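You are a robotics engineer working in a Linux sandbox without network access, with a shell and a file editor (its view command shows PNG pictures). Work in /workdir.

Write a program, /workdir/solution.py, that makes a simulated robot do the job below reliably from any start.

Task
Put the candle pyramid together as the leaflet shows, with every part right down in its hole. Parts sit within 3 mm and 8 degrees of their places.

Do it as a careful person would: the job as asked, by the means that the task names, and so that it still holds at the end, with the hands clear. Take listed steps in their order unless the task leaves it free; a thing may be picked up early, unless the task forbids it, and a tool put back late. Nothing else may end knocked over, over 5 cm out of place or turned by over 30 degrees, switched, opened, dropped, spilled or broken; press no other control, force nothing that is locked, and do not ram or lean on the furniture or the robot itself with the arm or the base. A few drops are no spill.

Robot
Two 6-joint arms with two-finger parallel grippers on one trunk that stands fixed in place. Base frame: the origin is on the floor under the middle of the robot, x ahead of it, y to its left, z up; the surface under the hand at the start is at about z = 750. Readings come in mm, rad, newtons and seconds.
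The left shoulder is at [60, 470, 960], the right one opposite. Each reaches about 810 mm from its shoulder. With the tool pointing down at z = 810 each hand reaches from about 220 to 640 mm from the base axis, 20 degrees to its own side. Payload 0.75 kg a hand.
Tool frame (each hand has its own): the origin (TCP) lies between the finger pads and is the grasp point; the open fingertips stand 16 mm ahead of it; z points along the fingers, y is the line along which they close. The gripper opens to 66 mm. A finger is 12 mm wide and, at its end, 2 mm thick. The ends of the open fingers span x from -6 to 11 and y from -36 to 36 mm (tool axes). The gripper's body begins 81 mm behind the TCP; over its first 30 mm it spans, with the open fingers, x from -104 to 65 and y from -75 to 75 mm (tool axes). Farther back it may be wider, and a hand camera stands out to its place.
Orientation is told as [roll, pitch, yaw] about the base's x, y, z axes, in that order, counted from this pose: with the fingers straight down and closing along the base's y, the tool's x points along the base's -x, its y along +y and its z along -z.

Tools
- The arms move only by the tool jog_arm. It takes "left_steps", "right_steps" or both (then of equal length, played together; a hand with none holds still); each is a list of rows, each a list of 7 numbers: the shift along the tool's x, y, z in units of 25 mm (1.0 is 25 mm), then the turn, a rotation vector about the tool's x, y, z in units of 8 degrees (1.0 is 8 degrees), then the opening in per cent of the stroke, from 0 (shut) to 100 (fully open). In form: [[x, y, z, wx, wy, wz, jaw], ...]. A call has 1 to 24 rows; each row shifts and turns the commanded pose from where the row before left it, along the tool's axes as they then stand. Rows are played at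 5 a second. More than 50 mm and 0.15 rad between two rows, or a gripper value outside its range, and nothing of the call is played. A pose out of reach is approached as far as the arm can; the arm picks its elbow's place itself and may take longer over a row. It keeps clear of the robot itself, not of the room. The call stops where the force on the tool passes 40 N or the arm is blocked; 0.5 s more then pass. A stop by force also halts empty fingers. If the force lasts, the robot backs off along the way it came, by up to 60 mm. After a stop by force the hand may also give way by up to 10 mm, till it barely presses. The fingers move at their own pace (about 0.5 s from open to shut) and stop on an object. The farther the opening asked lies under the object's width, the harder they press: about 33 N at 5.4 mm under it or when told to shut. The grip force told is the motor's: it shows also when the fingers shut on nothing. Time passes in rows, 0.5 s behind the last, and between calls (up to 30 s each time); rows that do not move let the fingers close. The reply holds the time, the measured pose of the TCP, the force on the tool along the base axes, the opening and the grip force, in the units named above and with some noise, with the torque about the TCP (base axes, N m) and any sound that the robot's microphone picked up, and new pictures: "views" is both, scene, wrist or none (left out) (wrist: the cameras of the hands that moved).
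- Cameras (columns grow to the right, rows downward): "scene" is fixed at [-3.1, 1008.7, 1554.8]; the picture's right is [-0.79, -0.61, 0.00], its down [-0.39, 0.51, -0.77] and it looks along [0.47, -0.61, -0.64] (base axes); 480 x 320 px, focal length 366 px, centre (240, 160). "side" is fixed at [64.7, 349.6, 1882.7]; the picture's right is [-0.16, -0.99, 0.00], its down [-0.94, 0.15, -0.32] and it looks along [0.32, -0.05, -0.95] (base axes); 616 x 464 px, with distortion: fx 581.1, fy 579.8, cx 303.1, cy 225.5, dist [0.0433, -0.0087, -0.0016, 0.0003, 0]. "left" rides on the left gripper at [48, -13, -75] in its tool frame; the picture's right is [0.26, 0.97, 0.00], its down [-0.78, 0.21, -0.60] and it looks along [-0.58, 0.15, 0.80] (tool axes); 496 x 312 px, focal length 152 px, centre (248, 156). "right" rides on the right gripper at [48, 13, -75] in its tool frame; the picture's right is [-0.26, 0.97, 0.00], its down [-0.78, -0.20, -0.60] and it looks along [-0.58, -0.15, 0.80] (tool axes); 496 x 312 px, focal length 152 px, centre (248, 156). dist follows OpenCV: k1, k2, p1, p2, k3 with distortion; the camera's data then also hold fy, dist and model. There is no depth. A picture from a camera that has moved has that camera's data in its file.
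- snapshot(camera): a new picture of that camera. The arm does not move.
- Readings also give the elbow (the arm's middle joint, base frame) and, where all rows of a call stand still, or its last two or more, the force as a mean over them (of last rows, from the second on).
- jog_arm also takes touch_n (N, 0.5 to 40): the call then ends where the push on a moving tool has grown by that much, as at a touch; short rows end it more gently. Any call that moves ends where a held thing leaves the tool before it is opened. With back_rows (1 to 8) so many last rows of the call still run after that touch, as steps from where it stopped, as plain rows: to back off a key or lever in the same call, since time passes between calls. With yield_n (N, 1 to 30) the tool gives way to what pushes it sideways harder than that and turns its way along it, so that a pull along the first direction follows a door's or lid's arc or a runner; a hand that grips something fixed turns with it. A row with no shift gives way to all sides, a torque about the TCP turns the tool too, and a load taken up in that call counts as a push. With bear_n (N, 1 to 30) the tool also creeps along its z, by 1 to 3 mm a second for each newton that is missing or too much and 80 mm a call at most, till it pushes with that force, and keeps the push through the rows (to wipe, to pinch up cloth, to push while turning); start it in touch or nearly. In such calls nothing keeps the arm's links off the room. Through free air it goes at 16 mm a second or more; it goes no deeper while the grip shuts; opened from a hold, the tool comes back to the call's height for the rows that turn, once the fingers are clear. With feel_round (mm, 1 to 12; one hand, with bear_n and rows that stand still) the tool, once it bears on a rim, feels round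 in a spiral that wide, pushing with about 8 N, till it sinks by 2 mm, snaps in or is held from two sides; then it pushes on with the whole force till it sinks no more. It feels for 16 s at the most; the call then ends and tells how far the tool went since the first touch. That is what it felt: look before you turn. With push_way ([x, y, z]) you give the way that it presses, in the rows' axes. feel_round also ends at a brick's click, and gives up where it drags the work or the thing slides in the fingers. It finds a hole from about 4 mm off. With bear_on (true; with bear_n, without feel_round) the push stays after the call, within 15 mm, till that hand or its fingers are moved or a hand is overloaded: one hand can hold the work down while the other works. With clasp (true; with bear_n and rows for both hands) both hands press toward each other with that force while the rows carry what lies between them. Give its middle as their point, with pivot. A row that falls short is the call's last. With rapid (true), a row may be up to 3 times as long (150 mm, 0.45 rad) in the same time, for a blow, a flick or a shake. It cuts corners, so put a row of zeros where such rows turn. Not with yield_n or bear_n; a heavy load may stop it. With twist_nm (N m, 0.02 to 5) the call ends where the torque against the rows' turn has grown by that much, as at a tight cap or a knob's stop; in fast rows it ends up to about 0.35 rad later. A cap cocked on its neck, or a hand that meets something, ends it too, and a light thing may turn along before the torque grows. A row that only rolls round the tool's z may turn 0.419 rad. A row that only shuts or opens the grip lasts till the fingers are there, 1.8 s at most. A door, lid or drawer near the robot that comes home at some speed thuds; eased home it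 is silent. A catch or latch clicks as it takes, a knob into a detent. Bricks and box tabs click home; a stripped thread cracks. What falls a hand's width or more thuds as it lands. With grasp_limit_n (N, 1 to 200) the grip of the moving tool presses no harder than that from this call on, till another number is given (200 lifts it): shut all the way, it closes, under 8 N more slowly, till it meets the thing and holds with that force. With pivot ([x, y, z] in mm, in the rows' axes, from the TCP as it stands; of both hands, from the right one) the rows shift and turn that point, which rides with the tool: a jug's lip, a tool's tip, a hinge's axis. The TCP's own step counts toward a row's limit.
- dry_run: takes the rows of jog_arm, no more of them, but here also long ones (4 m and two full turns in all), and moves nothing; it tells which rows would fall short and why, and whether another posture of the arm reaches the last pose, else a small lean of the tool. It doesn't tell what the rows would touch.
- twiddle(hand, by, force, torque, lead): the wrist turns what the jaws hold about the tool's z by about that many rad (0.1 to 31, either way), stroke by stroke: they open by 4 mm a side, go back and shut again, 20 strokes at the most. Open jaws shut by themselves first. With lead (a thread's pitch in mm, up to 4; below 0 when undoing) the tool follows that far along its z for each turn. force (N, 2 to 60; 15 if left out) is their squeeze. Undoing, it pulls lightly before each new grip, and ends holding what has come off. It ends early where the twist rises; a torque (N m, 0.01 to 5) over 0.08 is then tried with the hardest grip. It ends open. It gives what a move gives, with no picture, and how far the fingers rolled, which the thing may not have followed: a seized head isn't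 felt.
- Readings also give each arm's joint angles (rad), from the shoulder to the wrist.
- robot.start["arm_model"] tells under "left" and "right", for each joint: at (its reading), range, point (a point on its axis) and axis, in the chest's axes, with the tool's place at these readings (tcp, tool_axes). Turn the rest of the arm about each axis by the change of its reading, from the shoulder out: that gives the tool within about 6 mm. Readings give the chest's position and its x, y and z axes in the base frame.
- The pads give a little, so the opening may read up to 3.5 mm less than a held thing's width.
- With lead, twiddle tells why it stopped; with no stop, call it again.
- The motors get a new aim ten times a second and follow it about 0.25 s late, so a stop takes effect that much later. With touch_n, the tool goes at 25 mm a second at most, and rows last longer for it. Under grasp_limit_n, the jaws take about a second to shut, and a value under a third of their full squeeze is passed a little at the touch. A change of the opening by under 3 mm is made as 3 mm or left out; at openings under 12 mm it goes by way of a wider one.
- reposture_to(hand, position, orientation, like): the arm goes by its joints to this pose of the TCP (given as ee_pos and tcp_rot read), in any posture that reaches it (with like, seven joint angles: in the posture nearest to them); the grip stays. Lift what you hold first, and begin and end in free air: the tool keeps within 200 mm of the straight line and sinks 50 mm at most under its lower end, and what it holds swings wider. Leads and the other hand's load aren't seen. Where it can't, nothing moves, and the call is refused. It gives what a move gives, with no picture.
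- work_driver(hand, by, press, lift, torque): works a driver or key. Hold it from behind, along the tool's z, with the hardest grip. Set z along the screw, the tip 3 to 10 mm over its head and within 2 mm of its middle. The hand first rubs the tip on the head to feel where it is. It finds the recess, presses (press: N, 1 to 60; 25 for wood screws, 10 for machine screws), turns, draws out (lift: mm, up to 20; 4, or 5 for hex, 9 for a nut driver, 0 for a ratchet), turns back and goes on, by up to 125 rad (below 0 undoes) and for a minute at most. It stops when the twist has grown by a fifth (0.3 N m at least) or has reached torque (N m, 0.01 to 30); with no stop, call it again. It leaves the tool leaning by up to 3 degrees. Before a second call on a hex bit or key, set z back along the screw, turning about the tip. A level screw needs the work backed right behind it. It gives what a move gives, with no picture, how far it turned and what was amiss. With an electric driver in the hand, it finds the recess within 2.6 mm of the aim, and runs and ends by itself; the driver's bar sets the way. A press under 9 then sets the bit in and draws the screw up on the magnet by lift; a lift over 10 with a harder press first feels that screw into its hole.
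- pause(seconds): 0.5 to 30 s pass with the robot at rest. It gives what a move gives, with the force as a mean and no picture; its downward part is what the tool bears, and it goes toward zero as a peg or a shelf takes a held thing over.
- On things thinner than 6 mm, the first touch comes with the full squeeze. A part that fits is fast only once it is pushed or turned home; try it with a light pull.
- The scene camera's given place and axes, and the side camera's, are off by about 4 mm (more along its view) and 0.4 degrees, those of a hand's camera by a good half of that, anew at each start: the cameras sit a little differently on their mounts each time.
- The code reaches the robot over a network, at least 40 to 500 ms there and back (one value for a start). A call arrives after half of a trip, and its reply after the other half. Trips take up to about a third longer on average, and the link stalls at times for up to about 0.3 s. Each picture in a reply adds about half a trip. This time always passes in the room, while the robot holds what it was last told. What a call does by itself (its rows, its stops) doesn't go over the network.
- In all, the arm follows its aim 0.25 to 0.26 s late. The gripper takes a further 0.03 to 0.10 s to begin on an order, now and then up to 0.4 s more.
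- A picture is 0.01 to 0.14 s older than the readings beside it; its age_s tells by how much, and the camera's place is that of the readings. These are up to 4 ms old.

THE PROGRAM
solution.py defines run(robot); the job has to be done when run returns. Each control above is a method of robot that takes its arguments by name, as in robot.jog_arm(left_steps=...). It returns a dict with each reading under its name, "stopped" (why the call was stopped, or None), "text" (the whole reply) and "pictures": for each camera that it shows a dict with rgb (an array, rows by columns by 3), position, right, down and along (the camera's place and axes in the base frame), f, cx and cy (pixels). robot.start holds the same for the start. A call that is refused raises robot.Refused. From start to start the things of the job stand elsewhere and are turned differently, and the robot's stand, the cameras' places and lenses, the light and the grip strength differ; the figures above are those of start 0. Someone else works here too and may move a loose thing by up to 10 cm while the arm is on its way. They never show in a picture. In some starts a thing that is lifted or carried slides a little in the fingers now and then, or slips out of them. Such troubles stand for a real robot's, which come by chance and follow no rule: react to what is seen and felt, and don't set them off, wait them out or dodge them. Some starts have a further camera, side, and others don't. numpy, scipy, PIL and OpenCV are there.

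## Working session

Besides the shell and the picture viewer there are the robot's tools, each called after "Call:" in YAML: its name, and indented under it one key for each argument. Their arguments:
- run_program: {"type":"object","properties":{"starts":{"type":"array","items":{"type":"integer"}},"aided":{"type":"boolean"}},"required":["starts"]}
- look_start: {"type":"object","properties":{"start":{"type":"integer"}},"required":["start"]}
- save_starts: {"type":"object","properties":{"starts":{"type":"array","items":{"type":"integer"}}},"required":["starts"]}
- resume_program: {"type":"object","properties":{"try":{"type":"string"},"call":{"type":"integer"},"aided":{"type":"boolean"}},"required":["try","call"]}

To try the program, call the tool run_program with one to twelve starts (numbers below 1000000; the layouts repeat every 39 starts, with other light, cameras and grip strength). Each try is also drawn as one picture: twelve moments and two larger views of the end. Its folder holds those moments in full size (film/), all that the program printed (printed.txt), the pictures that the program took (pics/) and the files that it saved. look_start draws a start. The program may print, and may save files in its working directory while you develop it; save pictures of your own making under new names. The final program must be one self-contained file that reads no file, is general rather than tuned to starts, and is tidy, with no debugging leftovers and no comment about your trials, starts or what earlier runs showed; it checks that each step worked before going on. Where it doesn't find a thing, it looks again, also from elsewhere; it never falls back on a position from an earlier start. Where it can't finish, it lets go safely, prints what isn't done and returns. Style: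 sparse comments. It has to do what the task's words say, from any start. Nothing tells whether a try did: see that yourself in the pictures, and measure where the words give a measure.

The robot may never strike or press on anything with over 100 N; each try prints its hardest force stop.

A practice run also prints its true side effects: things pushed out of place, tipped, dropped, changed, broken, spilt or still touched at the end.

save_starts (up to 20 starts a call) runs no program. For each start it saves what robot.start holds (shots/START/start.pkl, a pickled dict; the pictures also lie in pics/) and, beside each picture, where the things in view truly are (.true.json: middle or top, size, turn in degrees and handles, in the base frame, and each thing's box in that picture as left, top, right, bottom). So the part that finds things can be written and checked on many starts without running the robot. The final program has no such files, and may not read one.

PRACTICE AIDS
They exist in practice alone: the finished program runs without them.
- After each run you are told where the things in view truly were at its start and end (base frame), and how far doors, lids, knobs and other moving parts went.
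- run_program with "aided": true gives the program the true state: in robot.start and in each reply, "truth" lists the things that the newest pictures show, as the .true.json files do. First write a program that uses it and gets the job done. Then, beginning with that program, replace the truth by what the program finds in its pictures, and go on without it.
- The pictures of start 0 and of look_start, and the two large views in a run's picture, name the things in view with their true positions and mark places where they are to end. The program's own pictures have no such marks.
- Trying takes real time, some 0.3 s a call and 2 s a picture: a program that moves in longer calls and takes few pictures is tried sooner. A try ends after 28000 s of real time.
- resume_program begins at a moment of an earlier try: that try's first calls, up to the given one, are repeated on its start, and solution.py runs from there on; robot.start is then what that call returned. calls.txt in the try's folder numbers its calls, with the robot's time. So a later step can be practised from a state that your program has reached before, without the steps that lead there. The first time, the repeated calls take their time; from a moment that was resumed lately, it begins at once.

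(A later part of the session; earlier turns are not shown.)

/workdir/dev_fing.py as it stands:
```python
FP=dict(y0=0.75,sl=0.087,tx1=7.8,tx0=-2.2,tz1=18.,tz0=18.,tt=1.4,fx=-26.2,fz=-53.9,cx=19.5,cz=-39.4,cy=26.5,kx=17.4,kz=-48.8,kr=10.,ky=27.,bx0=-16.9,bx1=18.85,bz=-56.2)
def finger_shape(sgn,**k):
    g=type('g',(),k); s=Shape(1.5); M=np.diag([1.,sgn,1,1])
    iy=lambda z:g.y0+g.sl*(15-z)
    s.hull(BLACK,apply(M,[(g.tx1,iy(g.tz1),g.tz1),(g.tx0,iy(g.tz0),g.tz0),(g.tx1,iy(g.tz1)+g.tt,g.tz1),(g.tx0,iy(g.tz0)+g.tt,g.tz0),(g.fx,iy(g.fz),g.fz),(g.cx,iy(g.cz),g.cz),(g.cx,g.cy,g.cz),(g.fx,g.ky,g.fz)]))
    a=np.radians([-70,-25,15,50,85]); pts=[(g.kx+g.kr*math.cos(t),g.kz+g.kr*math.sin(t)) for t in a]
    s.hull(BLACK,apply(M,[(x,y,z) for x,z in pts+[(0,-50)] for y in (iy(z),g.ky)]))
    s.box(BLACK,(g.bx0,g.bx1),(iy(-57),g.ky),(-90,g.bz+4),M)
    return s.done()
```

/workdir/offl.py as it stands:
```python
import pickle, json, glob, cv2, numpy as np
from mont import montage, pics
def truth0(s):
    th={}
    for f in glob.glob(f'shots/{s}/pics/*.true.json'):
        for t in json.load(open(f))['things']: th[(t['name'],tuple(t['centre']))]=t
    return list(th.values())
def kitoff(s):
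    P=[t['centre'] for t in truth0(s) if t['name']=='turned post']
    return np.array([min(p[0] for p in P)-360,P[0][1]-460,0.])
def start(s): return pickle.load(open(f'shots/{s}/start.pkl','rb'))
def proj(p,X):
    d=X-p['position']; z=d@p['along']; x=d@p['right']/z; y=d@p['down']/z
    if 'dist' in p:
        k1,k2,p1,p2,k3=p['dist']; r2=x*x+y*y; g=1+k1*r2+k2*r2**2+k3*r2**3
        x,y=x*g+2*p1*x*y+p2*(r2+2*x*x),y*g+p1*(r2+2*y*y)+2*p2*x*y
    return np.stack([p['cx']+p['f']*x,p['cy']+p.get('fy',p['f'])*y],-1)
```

```bash
cd /workdir; ls; ls runs; cat src/a_geo.py
```

```text
dev_arm.py
dev_ba.py
dev_cam.py
dev_fing.py
dev_kit.py
dev_views.py
explib.py
mont.py
offl.py
pics
runs
shots
solution.py
src
start0
t1.py
t2.py
t3.py
v
003_start22
004_start37
005_start14
005_start16
005_start26
005_start35
006_start22
import itertools
import math

import cv2
import numpy as np
from scipy.spatial import ConvexHull

X, Y, Z = np.eye(3)
DEG = math.pi / 180
MAT, TABLE, RACK, BOARD, BRASS, CREAM, WHITE, RED, GREEN, BLACK, STEEL, HOLE, OTHER = range(13)


# ---------------------------------------------------------------- poses

def norm(v):
    return float(np.linalg.norm(v))


def unit(v):
    v = np.asarray(v, float)
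    return v / (np.linalg.norm(v, axis=-1, keepdims=True) + 1e-12)


def dot(a, b):
    return np.einsum('...i,...i->...', a, b)


def rot(v):
    return cv2.Rodrigues(np.asarray(v, float))[0]


def rotvec(R):
    v = np.array([R[2, 1] - R[1, 2], R[0, 2] - R[2, 0], R[1, 0] - R[0, 1]]) / 2
    s, c = norm(v), (np.trace(R) - 1) / 2
    if c < -0.99:
        return cv2.Rodrigues(np.ascontiguousarray(R))[0].ravel()
    return v * (math.atan2(s, c) / s if s > 1e-12 else 1.0)


def pose(p=(0, 0, 0), R=None):
    T = np.eye(4)
    T[:3, 3] = p
    if R is not None:
        T[:3, :3] = R
    return T


def spin(angle, axis=Z, about=(0, 0, 0)):
    R = rot(np.asarray(axis, float) * angle)
    return pose(np.asarray(about, float) - R @ about, R)


def inv(T):
    return pose(-T[:3, :3].T @ T[:3, 3], T[:3, :3].T)


def apply(T, P):
    return np.asarray(P, float) @ T[:3, :3].T + T[:3, 3]


def shifted(T, d):
    return pose(T[:3, 3] + d, T[:3, :3])


def nudge(T, d):
    """Shift by d[:3] and turn by d[3:] about the pose's own origin, in the outer axes."""
    return pose(T[:3, 3] + d[:3], rot(d[3:]) @ T[:3, :3])


def gap(T, T0):
    return np.r_[T[:3, 3] - T0[:3, 3], rotvec(T[:3, :3] @ T0[:3, :3].T)]


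def angle(a, b):
    return math.atan2(norm(np.cross(a, b)), float(np.dot(a, b)))


def swing(a, b):
    axis = np.cross(a, b)
    if norm(axis) < 1e-9:
        axis = np.cross(a, X if abs(a[0]) < 0.9 else Y)
    return rot(unit(axis) * angle(a, b))


def wrap(a, period=2 * math.pi):
    return (a + period / 2) % period - period / 2


# ---------------------------------------------------------------- shapes

class Shape:
    """A union of cone frustums and convex hulls, with the edges that a camera can see on it."""

    def __init__(self, step=2.0):
        self.step = step
        self.cones, self.hulls, self.edges = [], [], []

    def _edge(self, P, tangent, n1, n2, spacing, colour):
        parts = np.broadcast_arrays(P, tangent, n1, n2)
        self.edges.append(np.c_[np.hstack(parts), np.tile([spacing, colour], (len(P), 1))])

    def _circle(self, r):
        a = np.linspace(0, 2 * math.pi, int(np.clip(round(r * 1.6 / self.step) * 4, 12, 120)), endpoint=False)
        return np.c_[np.cos(a), np.sin(a), 0 * a], np.c_[-np.sin(a), np.cos(a), 0 * a]

    def _line(self, a, b):
        n = int(max(2, round(norm(b - a) / self.step)))
        return a + np.outer((np.arange(n) + 0.5) / n, b - a), unit(b - a), norm(b - a) / n

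    def lathe(self, colour, profile, at=(0, 0, 0)):
        at = np.array(at, float)
        full = np.array([(0, profile[0][1]), *profile, (0, profile[-1][1])], float)
        slope = unit(np.diff(full, axis=0))
        for (r0, z0), (r1, z1) in zip(profile, profile[1:]):
            if z1 > z0:
                self.cones.append([*(at + z0 * Z), *Z, r0, r1, z1 - z0, colour])
        for (r, z), a, b in zip(full[1:], slope, slope[1:]):
            if r > 0.5 and a[0] * b[1] - a[1] * b[0] > 0.05:
                out, along = self._circle(r)
                self._edge(at + r * out + z * Z, along, out * a[1] - Z * a[0], out * b[1] - Z * b[0],
                           2 * math.pi * r / len(out), -1)
        return self

    def hull(self, colour, points, edges=True):
        points = np.asarray(points, float)
        h = ConvexHull(points)
        _, first = np.unique(np.round(h.equations, 5) + 0.0, axis=0, return_index=True)
        self.hulls.append((h.equations[first], points, colour))
        found = {}
        for f, (corners, others) in enumerate(zip(h.simplices, h.neighbors)):
            for k, g in enumerate(others):
                if edges and h.equations[f, :3] @ h.equations[g, :3] < 0.9995:
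                    found[tuple(sorted(np.delete(corners, k)))] = h.equations[f, :3], h.equations[g, :3]
        for (i, j), normals in sorted(found.items()):
            P, along, spacing = self._line(points[i], points[j])
            self._edge(P, along, *normals, spacing, -1)
        return self

    def prism(self, colour, outline, z0, z1, T=np.eye(4), edges=True):
        return self.hull(colour, apply(T, [(x, y, z) for z in (z0, z1) for x, y in outline]), edges)

    def box(self, colour, xs, ys, zs, T=np.eye(4), edges=True):
        return self.hull(colour, apply(T, list(itertools.product(xs, ys, zs))), edges)

    def hole(self, at, r, facing=Z, colour=HOLE):
        out, along = self._circle(r)
        self._edge(np.add(at, r * out), along, facing, out, 2 * math.pi * r / len(out), colour)
        return self

    def slot(self, xs, ys, z, T=np.eye(4)):
        corners = apply(T, [(xs[0], ys[0], z), (xs[1], ys[0], z), (xs[1], ys[1], z), (xs[0], ys[1], z)])
        for a, b in zip(corners, np.roll(corners, -1, 0)):
            P, along, spacing = self._line(a, b)
            self._edge(P, along, Z, np.cross(along, Z), spacing, HOLE)
        return self

    def done(self):
        self.cones = np.array(self.cones, float).reshape(-1, 10)
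        self.edges = np.vstack(self.edges) if self.edges else np.zeros((0, 14))
        c = self.cones
        balls = [np.c_[c[:, :3] + c[:, 3:6] * c[:, 8:9] / 2, np.hypot(c[:, 6:8].max(1), c[:, 8] / 2)]]
        for _, points, _ in self.hulls:
            middle = (points.min(0) + points.max(0)) / 2
            balls.append([[*middle, np.linalg.norm(points - middle, axis=1).max()]])
        self.balls = np.vstack(balls)
        self.colours = np.r_[c[:, 9], [h[2] for h in self.hulls]].astype(int)
        low, high = (self.balls[:, :3] - self.balls[:, 3:]).min(0), (self.balls[:, :3] + self.balls[:, 3:]).max(0)
        self.middle = (low + high) / 2
        self.radius = (np.linalg.norm(self.balls[:, :3] - self.middle, axis=1) + self.balls[:, 3]).max()
        counts = np.maximum(1, np.round(c[:, 8] / self.step)).astype(int)
        self.flanks = np.array([(k, (i + 0.5) / n, side, c[k, 8] / n) for k, n in enumerate(counts)
                                for i in range(n) for side in (-1, 1)]).reshape(-1, 4)
        return self

    def outline(self, eye):
        """Edge points with their tangent, outward way, spacing, the colour inside a mark and whether they count."""
        e = self.edges
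        sight = eye - e[:, :3]
        f1, f2 = dot(e[:, 6:9], sight), dot(e[:, 9:12], sight)
        mark = e[:, 13] >= 0
        usable = np.where(mark, f1 > 0.15 * np.linalg.norm(sight, axis=1), f1 * f2 < 0)
        out = np.where(mark[:, None], e[:, 9:12], e[:, 6:9] + e[:, 9:12])
        k, share, side, spacing = self.flanks.T
        c = self.cones[k.astype(int)]
        axis, slope = c[:, 3:6], (c[:, 7] - c[:, 6]) / c[:, 8]
        v = eye - c[:, :3]
        height = dot(v, axis)
        v = v - height[:, None] * axis
        cos = (c[:, 6] + slope * height) / (np.linalg.norm(v, axis=1) + 1e-9)
        seen, cos, v = np.abs(cos) < 0.97, np.clip(cos, -1, 1), unit(v)
        way = cos[:, None] * v + (side * np.sqrt(1 - cos ** 2))[:, None] * np.cross(axis, v)
        h = share * c[:, 8]
        P = c[:, :3] + h[:, None] * axis + (c[:, 6] + slope * h)[:, None] * way
        return (np.vstack([e[:, :3], P]), np.vstack([e[:, 3:6], unit(axis + slope[:, None] * way)]),
                np.vstack([out, way - slope[:, None] * axis]), np.r_[e[:, 12], spacing],
                np.r_[e[:, 13], -np.ones(len(P))].astype(int), np.r_[usable, seen])

    def cast(self, eye, rays):
        """Distance along each unit ray to the shape, and the colour met."""
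        depth, colour = np.full(len(rays), np.inf), np.full(len(rays), OTHER)
        v = self.balls[:, :3] - eye
        ahead = rays @ v.T
        outside = dot(v, v) - self.balls[:, 3] ** 2
        i, k = np.nonzero((outside < 0) | ((ahead > 0) & (ahead ** 2 > outside)))
        t = np.full(len(i), np.inf)
        round_ = k < len(self.cones)
        with np.errstate(all='ignore'):
            t[round_] = self._meet_cones(eye, rays[i[round_]], self.cones[k[round_]])
            for h in np.unique(k[~round_]):
                planes, m = self.hulls[h - len(self.cones)][0], k == h
                rate = rays[i[m]] @ planes[:, :3].T
                reach = -(planes[:, :3] @ eye + planes[:, 3]) / rate
                enter = np.where(rate < 0, reach, -np.inf).max(1)
                leave = np.where(rate >= 0, reach, np.inf).min(1)
                t[m] = np.where((enter < leave) & (enter > 0), enter, np.inf)
        order = np.argsort(-t)
        order = order[np.isfinite(t[order])]
        depth[i[order]], colour[i[order]] = t[order], self.colours[k[order]]
        return depth, colour

    @staticmethod
    def _meet_cones(eye, d, c):
        o, axis, slope = eye - c[:, :3], c[:, 3:6], (c[:, 7] - c[:, 6]) / c[:, 8]
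        oz, dz = dot(o, axis), dot(d, axis)
        r, dr = c[:, 6] + slope * oz, slope * dz
        A, B, C = 1 - dz ** 2 - dr ** 2, dot(o, d) - oz * dz - r * dr, dot(o, o) - oz ** 2 - r ** 2
        best = np.full(len(d), np.inf)
        for t in ((-B - np.sqrt(B * B - A * C)) / A, (-B + np.sqrt(B * B - A * C)) / A):
            best = np.where((t > 0) & (t < best) & (np.abs(oz + t * dz - c[:, 8] / 2) <= c[:, 8] / 2), t, best)
        for t in (-oz / dz, (c[:, 8] - oz) / dz):
            best = np.where((t > 0) & (t < best) & (A * t * t + 2 * B * t + C <= 0), t, best)
        return best

    def distance(self, P, within=30.0):
        """Signed distance of points from the shape, cut off at `within`."""
        best = np.full(len(P), within)
        b = self.balls
        i, k = np.nonzero(dot(P, P)[:, None] - 2 * P @ b[:, :3].T + dot(b[:, :3], b[:, :3]) < (b[:, 3] + within) ** 2)
        round_ = k < len(self.cones)
        c = self.cones[k[round_]]
        o = P[i[round_]] - c[:, :3]
        h = dot(o, c[:, 3:6])
        side = np.sqrt(np.maximum(dot(o, o) - h * h, 0)) - c[:, 6] - (c[:, 7] - c[:, 6]) * np.clip(h / c[:, 8], 0, 1)
        end = np.maximum(-h, h - c[:, 8])
        np.minimum.at(best, i[round_], np.where((side > 0) & (end > 0), np.hypot(side, end), np.maximum(side, end)))
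        for h in np.unique(k[~round_]):
            planes, m = self.hulls[h - len(self.cones)][0], i[k == h]
            best[m] = np.minimum(best[m], (P[m] @ planes[:, :3].T + planes[:, 3]).max(1))
        return best


def cast(bodies, eye, rays):
    """Nearest hit among (shape, pose) pairs: distance, colour and the body's index."""
    depth, colour, which = np.full(len(rays), np.inf), np.full(len(rays), OTHER), np.full(len(rays), -1)
    for n, (shape, T) in enumerate(bodies):
        v = apply(T, shape.middle) - eye
        outside = v @ v - shape.radius ** 2
        near = np.nonzero(rays @ v > math.sqrt(outside))[0] if outside > 0 else np.arange(len(rays))
        if len(near):
            t, c = shape.cast(apply(inv(T), eye), rays[near] @ T[:3, :3])
            m = t < depth[near]
            depth[near[m]], colour[near[m]], which[near[m]] = t[m], c[m], n
    return depth, colour, which
```

```bash
cd /workdir; cat explib.py dev_cam.py dev_views.py dev_arm.py
```

```text
import pickle, time, os
import numpy as np
from scipy.spatial.transform import Rotation as Rot
R0 = np.diag([-1., 1, -1])
LOG = []
def rpy2R(r): return Rot.from_euler('xyz', r).as_matrix() @ R0
def R2rpy(R): return Rot.from_matrix(R @ R0).as_euler('xyz')
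def tool(yaw, tilt, roll=0):
    return Rot.from_euler('ZYX', [yaw, -tilt, roll], degrees=True).as_matrix() @ R0
class B:
    def __init__(s, robot):
        s.r = robot; s.last = robot.start
        s.cmd = {h: [np.array(robot.start[h+'_ee_pos']), rpy2R(robot.start[h+'_tcp_rot'])] for h in ('left','right')}
        s.jaw = {'left':100,'right':100}
        LOG.append(('start', {}, robot.start))
    def call(s, name, **k):
        o = getattr(s.r, name)(**k)
        LOG.append((name, dict(k, cmd={h:[c[0].copy(), c[1].copy()] for h,c in s.cmd.items()}), o))
        if 'left_ee_pos' in o: s.last = o
        if o.get('stopped'): print('stopped', o['stopped'])
        return o
    def pose(s, h): return np.array(s.last[h+'_ee_pos']), rpy2R(s.last[h+'_tcp_rot'])
    def go(s, h, p, R, jaw=None, step=35., **k):
        if jaw is not None: s.jaw[h] = jaw
        p0, Ra = s.cmd[h]; p = np.array(p, float)
        rv = Rot.from_matrix(Ra.T @ R).as_rotvec()
        n = int(max(1, np.ceil(np.linalg.norm(p-p0)/step), np.ceil(np.linalg.norm(rv)/0.13)))
        rows = []
        for i in range(n):
            Ri = Ra @ Rot.from_rotvec(rv*i/n).as_matrix()
            rows.append([*(Ri.T @ (p-p0)/n/25), *(rv/n/np.radians(8)), s.jaw[h]])
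        rows += [[0,0,0,0,0,0,s.jaw[h]]]*2
        s.cmd[h] = [p, R]
        while rows:
            kk = dict(k)
            if len(rows) > 24: kk.pop('views', None)
            o = s.call('jog_arm', **{h+'_steps': [[float(x) for x in r] for r in rows[:24]]}, **kk); rows = rows[24:]
        return o
    def save(s): pickle.dump(LOG, open('log.pkl','wb'))
exec(open('/workdir/src/a_geo.py').read())
import pickle
from mont import montage, pics
class Cam:
    def __init__(s,p):
        s.rgb=p['rgb']; s.f=np.array([p['f'],p.get('fy',p['f'])]); s.c=np.array([p['cx'],p['cy']])-0.5
        U,_,V=np.linalg.svd(np.c_[p['right'],p['down'],p['along']]); s.T=pose(p['position'],U@V); s.T0=s.T.copy()
        s.h,s.w=s.rgb.shape[:2]; s.img=s.rgb.astype(np.float32)
    def project(s,P,T=None):
        Q=apply(inv(s.T if T is None else T),P); return Q[:,:2]/np.maximum(Q[:,2:],1e-3)*s.f+s.c, Q[:,2]
    def rays(s,uv):
        return unit(np.c_[(uv-s.c)/s.f,np.ones(len(uv))])@s.T[:3,:3].T
def samples(cam,bodies,which,minsp=2.0):
    out=[]; eye=cam.T[:3,3]
    for n in which:
        sh,T=bodies[n]
        P,t,o,sp,mark,ok=sh.outline(apply(inv(T),eye))
        idx=np.nonzero(ok)[0]; W=apply(T,P[idx]); uv,z=cam.project(W)
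        m=(z>10)&(uv[:,0]>3)&(uv[:,0]<cam.w-4)&(uv[:,1]>3)&(uv[:,1]<cam.h-4)
        idx,W,uv=idx[m],W[m],uv[m]
        if not len(idx): continue
        d=(cam.project(W+0.1*t[idx]@T[:3,:3].T)[0]-uv)*10; L=np.linalg.norm(d,axis=1)*sp[idx]
        nn=unit(np.c_[d[:,1],-d[:,0]]); nn*=np.sign(dot(nn,cam.project(W+0.1*o[idx]@T[:3,:3].T)[0]-uv))[:,None]
        m=(idx*0.618034)%1<L/minsp
        out.append(dict(b=np.full(m.sum(),n),idx=idx[m],W=W[m],uv=uv[m],n=nn[m],mark=mark[idx[m]]))
    if not out: return None
    S={k:np.concatenate([o[k] for o in out]) for k in out[0]}
    N=len(S['b']); dist=np.linalg.norm(S['W']-eye,axis=1)
    d,c,w=cast(bodies,eye,cam.rays(np.vstack([S['uv']-0.3*S['n'],S['uv']+0.9*S['n']])))
    tol=2+dist*0.02; mk=S['mark']>=0
    vis=(w[:N]==S['b'])&(d[:N]>dist-3*tol)&(d[:N]<dist+3*tol)
    ok=vis&(mk|((d[N:]>dist-1)&((c[N:]!=c[:N])|(d[N:]>dist+8))))
    S['cin']=np.where(mk,S['mark'],c[:N]); S['cout']=c[N:]; S['bout']=w[N:]
    return {k:v[ok] for k,v in S.items()}
def overlay(cam,S,sc=2,crop=None,gamma=1):
    im=cv2.resize((255*(cam.rgb/255.)**gamma).astype(np.uint8),None,fx=sc,fy=sc,interpolation=cv2.INTER_CUBIC)
    if S is not None:
      for uv in S['uv']:
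        u,v=np.round((uv+0.5)*sc-0.5).astype(int); im[v,u]=(0,255,255); 
        if sc>2: im[v,u-1]=(0,0,255)
    if crop: im=im[crop[1]*sc:crop[3]*sc,crop[0]*sc:crop[2]*sc].copy()
    return im
exec(open('/workdir/dev_ba.py').read()); exec(open('/workdir/dev_fing.py').read()); exec(open('/workdir/dev_kit.py').read())
import offl
FING=[finger_shape(s,**FP) for s in (1,-1)]
def fingers(w): return [(FING[0],pose((0,w/2,0))),(FING[1],pose((0,-w/2,0)))]
def fscore(cam,S,pr,d,g): return np.where((d.sum(2)>0)&(np.roll(pr.max(2),2,1)[:,:-2]<90),g,0)
def calib(run,h):
    V=[]
    for i,c,p,o in pics(run):
        if c==h and o[h+'_gripper_width']>3:
            cam=Cam(p); cam.base=nominal(h); cam.g=0; cam.wd=o[h+'_gripper_width']; V.append(cam)
    V=V[:14]; g=np.zeros((1,6)); b=lambda pp,cam,c:(fingers(cam.wd),[0,1])
    ba({},[],b,V,g,[(16,10),(14,8),(12,6),(10,4),(6,2)],fscore,gprior=(1.5,1.5,1.5,.0003,.0003,.0003),verbose=False)
    for c in V: c.keep=lambda cam,S:((S['W'][:,2]>-48)&(S['W'][:,0]<0))|(S['W'][:,2]>-30)
    ba({},[],b,V,g,[(4,1.5),(3,.7),(2,.4),(2,.4)],fscore,gprior=(1.5,1.5,1.5,.001,.001,.001),verbose=False)
    return nudge(nominal(h),g[0])
def fmask(cam,mount,w):
    T=cam.T; cam.T=mount; v,u=np.mgrid[0:cam.h:2,0:cam.w:2]
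    d=cast(fingers(w),mount[:3,3],cam.rays(np.c_[u.ravel(),v.ravel()]+0.5))[0]; cam.T=T
    m=cv2.resize(np.isfinite(d).reshape(u.shape).astype(np.uint8),(cam.w,cam.h),interpolation=0)
    m[300:]=1
    return cv2.dilate(m,np.ones((7,7),np.uint8))>0
def keep(cam,S):
    u=np.round(S['uv']).astype(int); m=~cam.mask[u[:,1],u[:,0]]
    if getattr(cam,'matonly',False): m&=(S['cin']==MAT)!=(S['cout']==MAT)
    return m
def load(run):
    s=int(run.split('start')[1].split('_')[0])%39; V=[]
    for h in ('left','right'):
        M=calib(run,h)
        for i,c,p,o in pics(run):
            if c==h and p['along'][2]<-0.25:
                cam=Cam(p); cam.mount=M; cam.hand=h; cam.i=i; cam.o=o; cam.run=run; cam.start=s
                cam.base=cam.T0@inv(nominal(h))@M; cam.kit=pose(offl.kitoff(s)+(525,290,762))
                cam.wd=o[h+'_gripper_width']; cam.mask=fmask(cam,M,cam.wd); V.append(cam)
    return V
def kscore(cam,S,pr,d,g):
    gr=(pr[...,1]-pr[...,0])/(pr[...,1]+pr[...,0]+10); m=np.clip(gr*12,-0.5,1)
    m=cv2.blur(m,(5,1)); dm=np.roll(m,-3,1)-np.roll(m,3,1); dm=dm[:,1:-1]
    sg=(S['cout']==MAT)*1.-(S['cin']==MAT)
    hole=(S['cin']==HOLE)[:,None]
    return np.where(sg[:,None]!=0,np.sqrt(np.maximum(dm*sg[:,None]-0.2,0)*g*60),np.where(hole&(d.sum(2)<0),0,g))
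def restore(path):
    KP_,D,groups=pickle.load(open(path,'rb')); V=[]
    for d in D:
        c=Cam.__new__(Cam); c.__dict__.update(d); V.append(c)
    return KP_,V,groups
def rectify(cam,o,a,b,ra,rb,sc):
    """plane through o, a to the right, b up"""
    us=np.arange(ra[0],ra[1],1/sc); vs=np.arange(rb[1],rb[0],-1/sc)
    W=o+us[None,:,None]*a+vs[:,None,None]*b; uv=cam.project(W.reshape(-1,3))[0].reshape(len(vs),len(us),2).astype(np.float32)
    im=cv2.remap(cam.rgb,uv[...,0],uv[...,1],cv2.INTER_CUBIC)
    im=(255*(im/255.)**0.75).astype(np.uint8)
    for v in range(int(np.ceil(rb[0]/5))*5,int(rb[1]),5):
        r=int((rb[1]-v)*sc)
        if v%10==0: cv2.putText(im,str(v),(0,r+4),0,0.38,(0,0,255),1)
        for u in range(int(np.ceil(ra[0]/5))*5,int(ra[1]),5): cv2.circle(im,(int((u-ra[0])*sc),r),1,(0,0,255) if u%10==0 and v%10==0 else (0,200,255),-1) if u%10==0 or v%10==0 else None
    cv2.line(im,(int(-ra[0]*sc),0),(int(-ra[0]*sc),10),(255,0,255),1)
    return im
def sideview(cam,o,ax,ra,rb,sc):
    a=unit(np.cross(ax,cam.T[:3,3]-o)); return rectify(cam,np.array(o,float),a,np.array(ax,float),ra,rb,sc)
def visible(cam,P):
    uv,z=cam.project(np.array(P,float)); u=np.round(uv).astype(int)
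    if (z<10).any() or (u<0).any() or (u[:,0]>=cam.w).any() or (u[:,1]>=cam.h).any(): return False
    return not cam.mask[u[:,1],u[:,0]].any()
class Chain:
    def __init__(s,start,h):
        m=start['arm_model'][h]; k=[i for i,a in enumerate(m['axis']) if any(a)]; s.k=k
        C=pose(start['chest position'],np.array(start['chest axes']).T)
        s.at=np.array(m['at'])[k]; s.pt=apply(C,np.array(m['point'])[k]); s.ax=unit(np.array(m['axis'])[k]@C[:3,:3].T)
        U,_,V=np.linalg.svd(np.array(m['tool_axes']).T); s.M=C@pose(m['tcp'],U@V)
    def fk(s,q,jac=False):
        T=np.eye(4); A=[];P=[]
        for i in range(6):
            A.append(T[:3,:3]@s.ax[i]); P.append(apply(T,s.pt[i])); T=T@spin(q[i]-s.at[i],s.ax[i],s.pt[i])
        T=T@s.M
        if not jac: return T
        A=np.array(A);P=np.array(P)
        return T,np.vstack([np.cross(A,T[:3,3]-P).T,A.T]),A,P
    def ik(s,T,q):
        q=np.array(q,float); W=np.diag([1,1,1,200,200,200.])
        for _ in range(20):
            F,J,_,_=s.fk(q,True); J=W@J; q+=np.linalg.solve(J.T@J+1e-2*np.eye(6),J.T@W@gap(T,F))
        return q
```

```bash
cd /workdir; cat dev_ba.py dev_fing.py dev_kit.py mont.py offl.py; cat solution.py | tail -40
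```

```text
exec(open('/workdir/dev_cam.py').read()); exec(open('/workdir/explib.py').read())
import scipy.sparse as sp, scipy.sparse.linalg as spl
def profiles(img,S,L,step=0.5):
    s=np.arange(-L,L+1e-6,step)
    uv=(S['uv'][:,None]+S['n'][:,None]*s[None,:,None]).astype(np.float32)
    return s,cv2.remap(img,uv[...,0],uv[...,1],cv2.INTER_CUBIC,borderMode=cv2.BORDER_REPLICATE)
def find(cam,S,L,score=None):
    s,pr=profiles(cam.img,S,L+2)
    d=pr[:,2:]-pr[:,:-2]; s=s[1:-1]
    g=np.linalg.norm(d,axis=2)
    q=g if score is None else score(cam,S,pr,d,g)
    pk=(g[:,1:-1]>=g[:,:-2])&(g[:,1:-1]>g[:,2:])
    v=np.where(pk,q[:,1:-1]*np.exp(-0.5*(s[1:-1]/L*1.2)**2),-1); k=v.argmax(1)+1; r=np.arange(len(k))
    a,b,c=g[r,k-1],g[r,k],g[r,k+1]
    return s[k]+0.25*(a-c)/np.minimum(a-2*b+c,-1e-6), v.max(1)
def ba(params,free,build,views,groups,sched,score=None,prior=None,thr=8,gprior=(5,5,5,.06,.06,.06),verbose=True):
    """build(params,view)->(bodies,which); views: list of cams with .g group index and .base pose; cam.T=nudge(base, groups[g])"""
    p0=dict(params)
    for L,sig in sched:
        rows=[];rhs=[];nG=len(groups);nP=len(free)
        H=np.zeros((nP+6*nG,)*2); b=np.zeros(nP+6*nG); allr=[]
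        cache={}
        def bl(k,cam):
            pp=dict(params)
            if k is not None: pp[k]=pp[k]+0.01
            return build(pp,cam,cache.setdefault(k,{}))
        for cam in views:
            cam.T=nudge(cam.base,groups[cam.g])
            bodies,which=bl(None,cam); S=samples(cam,bodies,which)
            if S is None: continue
            if hasattr(cam,'keep'): m=cam.keep(cam,S); S={k:v[m] for k,v in S.items()}
            if len(S['b'])<3: continue
            r,q=find(cam,S,L,score); w=(q>thr)/(1+(r/sig)**2)**2*np.minimum(q/(3*thr),1)/0.25
            cam.S,cam.r,cam.wt=S,r,w; allr.append(r[q>thr])
            J=np.zeros((len(r),nP+6))
            for j,k in enumerate(free):
                b2,_=bl(k,cam); W=S['W'].copy()
                for n in which:
                    m=S['b']==n
                    if m.any() and (b2[n][0] is not bodies[n][0] or not np.array_equal(b2[n][1],bodies[n][1])):
                        P=b2[n][0].outline(apply(inv(b2[n][1]),cam.T[:3,3]))[0]
                        if len(P)==len(bodies[n][0].edges)+len(bodies[n][0].flanks): W[m]=apply(b2[n][1],P[S['idx'][m]])
                dd=dot(cam.project(W)[0]-S['uv'],S['n'])/0.01; dd[np.linalg.norm(W-S['W'],axis=1)>0.2]=0; J[:,j]=dd
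            for j in range(6):
                e=np.zeros(6); e[j]=1e-3 if j<3 else 1e-5
                J[:,nP+j]=dot(cam.project(S['W'],nudge(cam.T,e))[0]-S['uv'],S['n'])/e[j]
            ii=np.r_[np.arange(nP),nP+6*cam.g+np.arange(6)].astype(int)
            H[np.ix_(ii,ii)]+=J.T@(J*w[:,None]); b[ii]+=J.T@(w*r)
        for j,k in enumerate(free):
            s=(prior or {}).get(k,3.); H[j,j]+=1/s**2; b[j]+=(p0[k]-params[k])/s**2
        ww=np.tile(1/np.array(gprior)**2,nG); H[nP:,nP:]+=np.diag(ww); b[nP:]-=ww*groups.ravel()
        x=np.linalg.solve(H+np.diag(np.r_[np.ones(nP)*1.,np.zeros(6*nG)]),b)
        for j,k in enumerate(free): params[k]+=x[j]
        groups+=x[nP:].reshape(-1,6)
        a=np.concatenate(allr)
        if verbose: print(L,sig,'n',len(a),'med|r|',np.round(np.median(np.abs(a)),3),'<.7:',np.round((np.abs(a)<.7).mean(),2),'mean',np.round(a[np.abs(a)<1].mean(),3))
    for cam in views: cam.T=nudge(cam.base,groups[cam.g])
    return np.sqrt(np.diag(np.linalg.inv(H)))[:nP]
def tcp_of(o,h): return pose(o[h+'_ee_pos'],rpy2R(o[h+'_tcp_rot']))
def nominal(h):
    s=1 if h=='left' else -1
    U,_,V=np.linalg.svd(np.array([[.256*s,-.7757,-.5768],[.9667,.2054*s,.1529*s],[0,-.5967,.8024]]))
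    return pose((47.8,-12.65*s,-74.6),U@V)
MIRROR=np.diag([1.,-1,1,1])
FP=dict(y0=0.75,sl=0.087,tx1=7.8,tx0=-2.2,tz1=18.,tz0=18.,tt=1.4,fx=-26.2,fz=-53.9,cx=19.5,cz=-39.4,cy=26.5,kx=17.4,kz=-48.8,kr=10.,ky=27.,bx0=-16.9,bx1=18.85,bz=-56.2)
def finger_shape(sgn,**k):
    g=type('g',(),k); s=Shape(1.5); M=np.diag([1.,sgn,1,1])
    iy=lambda z:g.y0+g.sl*(15-z)
    s.hull(BLACK,apply(M,[(g.tx1,iy(g.tz1),g.tz1),(g.tx0,iy(g.tz0),g.tz0),(g.tx1,iy(g.tz1)+g.tt,g.tz1),(g.tx0,iy(g.tz0)+g.tt,g.tz0),(g.fx,iy(g.fz),g.fz),(g.cx,iy(g.cz),g.cz),(g.cx,g.cy,g.cz),(g.fx,g.ky,g.fz)]))
    a=np.radians([-70,-25,15,50,85]); pts=[(g.kx+g.kr*math.cos(t),g.kz+g.kr*math.sin(t)) for t in a]
    s.hull(BLACK,apply(M,[(x,y,z) for x,z in pts+[(0,-50)] for y in (iy(z),g.ky)]))
    s.box(BLACK,(g.bx0,g.bx1),(iy(-57),g.ky),(-90,g.bz+4),M)
    return s.done()
KP=dict(mx0=-235,mx1=110,my0=-455,my1=415,mt=2,R=110,bh=18,ph=48,pr=3.8,cr=84,cfr=14,cfh=1.5,cor=9.5,ch=14,cir=7.5,brr=9,brh=3,bhr=2,
 px0=-190,px1=100,pw=15,py=170,pz=20,cx0=-190,cx1=100,cw=15,cy=-245,cz=14,sx=65,sy=-175,sw=22,sz=28,dx=-170,dy=-135,dw=22,dz=20,
 fx=-195,fy=15,fw=12,fl=36,fz=6,fs=22,fr=4,vl=265,vr=-325,vw=12,vlen=23,vz=14,vx0=-185,vdl=90,vdr=85,lx=123,ly0=-225,ly1=190,lt=25,ll=290)
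def kit_shape(**k):
    g=type('g',(),k)
    s=Shape(4.0)
    s.box(TABLE,(-268,500),(-600,1000),(-30,-g.mt),edges=False)
    s.box(MAT,(g.mx0,g.mx1),(g.my0,g.my1),(-g.mt,0))
    s.prism(BOARD,[(g.R*math.cos(a),g.R*math.sin(a)) for a in (np.arange(8)+0.5)*math.pi/4],0,g.bh)
    for a in np.arange(4)*math.pi/2:
        s.hole(apply(spin(a),(g.ph,g.ph,g.bh)),g.pr)
        at=apply(spin(a),(g.cr,0,g.bh))
        s.lathe(BRASS,[(g.cfr,0),(g.cfr,g.cfh),(g.cor,g.cfh),(g.cor,g.ch)],at)
    s.lathe(BRASS,[(g.brr,0),(g.brr,g.brh)],(0,0,g.bh)).hole((0,0,g.bh+g.brh),g.bhr)
    s.box(RACK,(g.px0,g.px1),(g.py-g.pw,g.py+g.pw),(0,g.pz))
    s.box(RACK,(g.cx0,g.cx1),(g.cy-g.cw,g.cy+g.cw),(0,g.cz))
    s.box(RACK,(g.sx-g.sw,g.sx+g.sw),(g.sy-g.sw,g.sy+g.sw),(0,g.sz))
    s.box(RACK,(g.dx-g.dw,g.dx+g.dw),(g.dy-g.dw,g.dy+g.dw),(0,g.dz))
    s.box(RACK,(g.fx-g.fw,g.fx+g.fw),(g.fy-g.fl,g.fy+g.fl),(0,g.fz))
    for e in (-1,1): s.hole((g.fx,g.fy+e*g.fs,g.fz),g.fr)
    for x,y in [(g.vx0+i*g.vdl,g.vl) for i in range(2)]+[(g.vx0+i*g.vdr,g.vr) for i in range(4)]:
        s.box(RACK,(x-g.vw,x+g.vw),(y-g.vlen,y+g.vlen),(0,g.vz))
    s.box(WHITE,(0,1),(g.ly0,g.ly1),(0,g.ll),pose((g.lx,0,-g.mt),rot(Y*g.lt*DEG)))
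    return s.done()
import sys, pickle, cv2, numpy as np
def pics(run):
    L=pickle.load(open(f'{run}/log.pkl','rb')); out=[]
    for i,(n,k,o) in enumerate(L):
        for c,p in o.get('pictures',{}).items():
            out.append((i,c,p,o))
    return out
def montage(ims, cols, scale=1, labels=None, path='v/m.png'):
    ims=[cv2.resize(i,None,fx=scale,fy=scale,interpolation=cv2.INTER_CUBIC) if scale!=1 else i.copy() for i in ims]
    h=max(i.shape[0] for i in ims); w=max(i.shape[1] for i in ims)
    rows=(len(ims)+cols-1)//cols
    M=np.zeros((rows*h,cols*w,3),np.uint8)
    for k,i in enumerate(ims):
        if labels: cv2.putText(i,str(labels[k]),(3,16),0,0.55,(0,255,255),2)
        M[k//cols*h:k//cols*h+i.shape[0],k%cols*w:k%cols*w+i.shape[1]]=i
    cv2.imwrite(path,M[:,:,::-1])
if __name__=='__main__':
    P=[p for p in pics(sys.argv[1]) if p[1] in ('left','right') and p[0]>0]
    sel=[int(x) for x in sys.argv[4:]]
    if sel: P=[p for p in P if p[0] in sel]
    montage([p[2]['rgb'] for p in P],int(sys.argv[2]),float(sys.argv[3]),[p[0] for p in P])
import pickle, json, glob, cv2, numpy as np
from mont import montage, pics
def truth0(s):
    th={}
    for f in glob.glob(f'shots/{s}/pics/*.true.json'):
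        for t in json.load(open(f))['things']: th[(t['name'],tuple(t['centre']))]=t
    return list(th.values())
def kitoff(s):
    P=[t['centre'] for t in truth0(s) if t['name']=='turned post']
    return np.array([min(p[0] for p in P)-360,P[0][1]-460,0.])
def start(s): return pickle.load(open(f'shots/{s}/start.pkl','rb'))
def proj(p,X):
    d=X-p['position']; z=d@p['along']; x=d@p['right']/z; y=d@p['down']/z
    if 'dist' in p:
        k1,k2,p1,p2,k3=p['dist']; r2=x*x+y*y; g=1+k1*r2+k2*r2**2+k3*r2**3
        x,y=x*g+2*p1*x*y+p2*(r2+2*x*x),y*g+p1*(r2+2*y*y)+2*p2*x*y
    return np.stack([p['cx']+p['f']*x,p['cy']+p.get('fy',p['f'])*y],-1)
        return o
    def pose(s, h): return np.array(s.last[h+'_ee_pos']), rpy2R(s.last[h+'_tcp_rot'])
    def go(s, h, p, R, jaw=None, step=35., **k):
        if jaw is not None: s.jaw[h] = jaw
        p0, Ra = s.cmd[h]; p = np.array(p, float)
        rv = Rot.from_matrix(Ra.T @ R).as_rotvec()
        n = int(max(1, np.ceil(np.linalg.norm(p-p0)/step), np.ceil(np.linalg.norm(rv)/0.13)))
        rows = []
        for i in range(n):
            Ri = Ra @ Rot.from_rotvec(rv*i/n).as_matrix()
            rows.append([*(Ri.T @ (p-p0)/n/25), *(rv/n/np.radians(8)), s.jaw[h]])
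        rows += [[0,0,0,0,0,0,s.jaw[h]]]*2
        s.cmd[h] = [p, R]
        while rows:
            kk = dict(k)
            if len(rows) > 24: kk.pop('views', None)
            o = s.call('jog_arm', **{h+'_steps': [[float(x) for x in r] for r in rows[:24]]}, **kk); rows = rows[24:]
        return o
    def save(s): pickle.dump(LOG, open('log.pkl','wb'))
def run(robot):
    b = B(robot)
    def view(h,target,az,el,dist,row=75):
        tilt=90-el-37+np.degrees(np.arctan((156-row)/151.5))
        d=np.array([np.cos(np.radians(az))*np.cos(np.radians(el)),np.sin(np.radians(az))*np.cos(np.radians(el)),-np.sin(np.radians(el))])
        R=tool(az,tilt)
        p=np.array(target)-dist*d-R@np.array([48,-13 if h=='left' else 13,-75])
        return p,R
    try:
        for j in (100,60,25):
            b.call('jog_arm',left_steps=[[0,0,0,0,0,0,j]]*4,right_steps=[[0,0,0,0,0,0,j]]*4,views='wrist')
        b.jaw={'left':100,'right':100}
        seq=[('left',[(400,330,1000),0,20]),('left',[(350,420,960),0,20]),('left',[(300,400,880),0,35]),('left',[(345,405,880),25,30]),('left',[(330,400,830),0,20]),('left',[(300,380,830),0,35]),
             ('left',[(330,340,850),-20,35]),('left',[(345,345,855),-30,20]),('left',[(330,240,850),-40,35]),('left',[(345,165,840),-40,40]),('left',[(330,190,815),-40,30]),
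             ('left',[(385,170,860),-50,45]),('left',[(420,90,845),-45,40]),('left',[(440,40,860),-50,35]),('left',[(500,200,900),-35,35]),('left',[(530,160,900),-35,40]),('left',[(540,160,960),-35,45]),('left',[(585,115,975),-35,35]),
             ('left',[(400,330,1020),0,20]),('left',[(330,600,1000),10,20]),('left',[(335,575,820),0,25]),('left',[(425,580,820),0,30]),('left',[(415,560,815),10,10]),('left',[(410,575,830),50,25]),('left',[(570,610,830),10,0]),('left',[(560,610,810),10,30]),('left',[(400,600,1000),0,0])]
        for h,(p,yaw,tilt) in seq: b.go(h,p,tool(yaw,tilt),views='wrist')
        b.go('left',(300,470,1100),tool(0,0))
        for p,yaw,tilt in [((330,-100,950),40,10),((335,-60,820),30,25),((425,-60,820),30,25),((430,-50,815),0,10),((430,-40,820),80,20),((510,-50,825),50,30),((430,-40,900),60,30)]: b.go('right',p,tool(yaw,tilt),views='wrist')
    finally:
        b.save()
```

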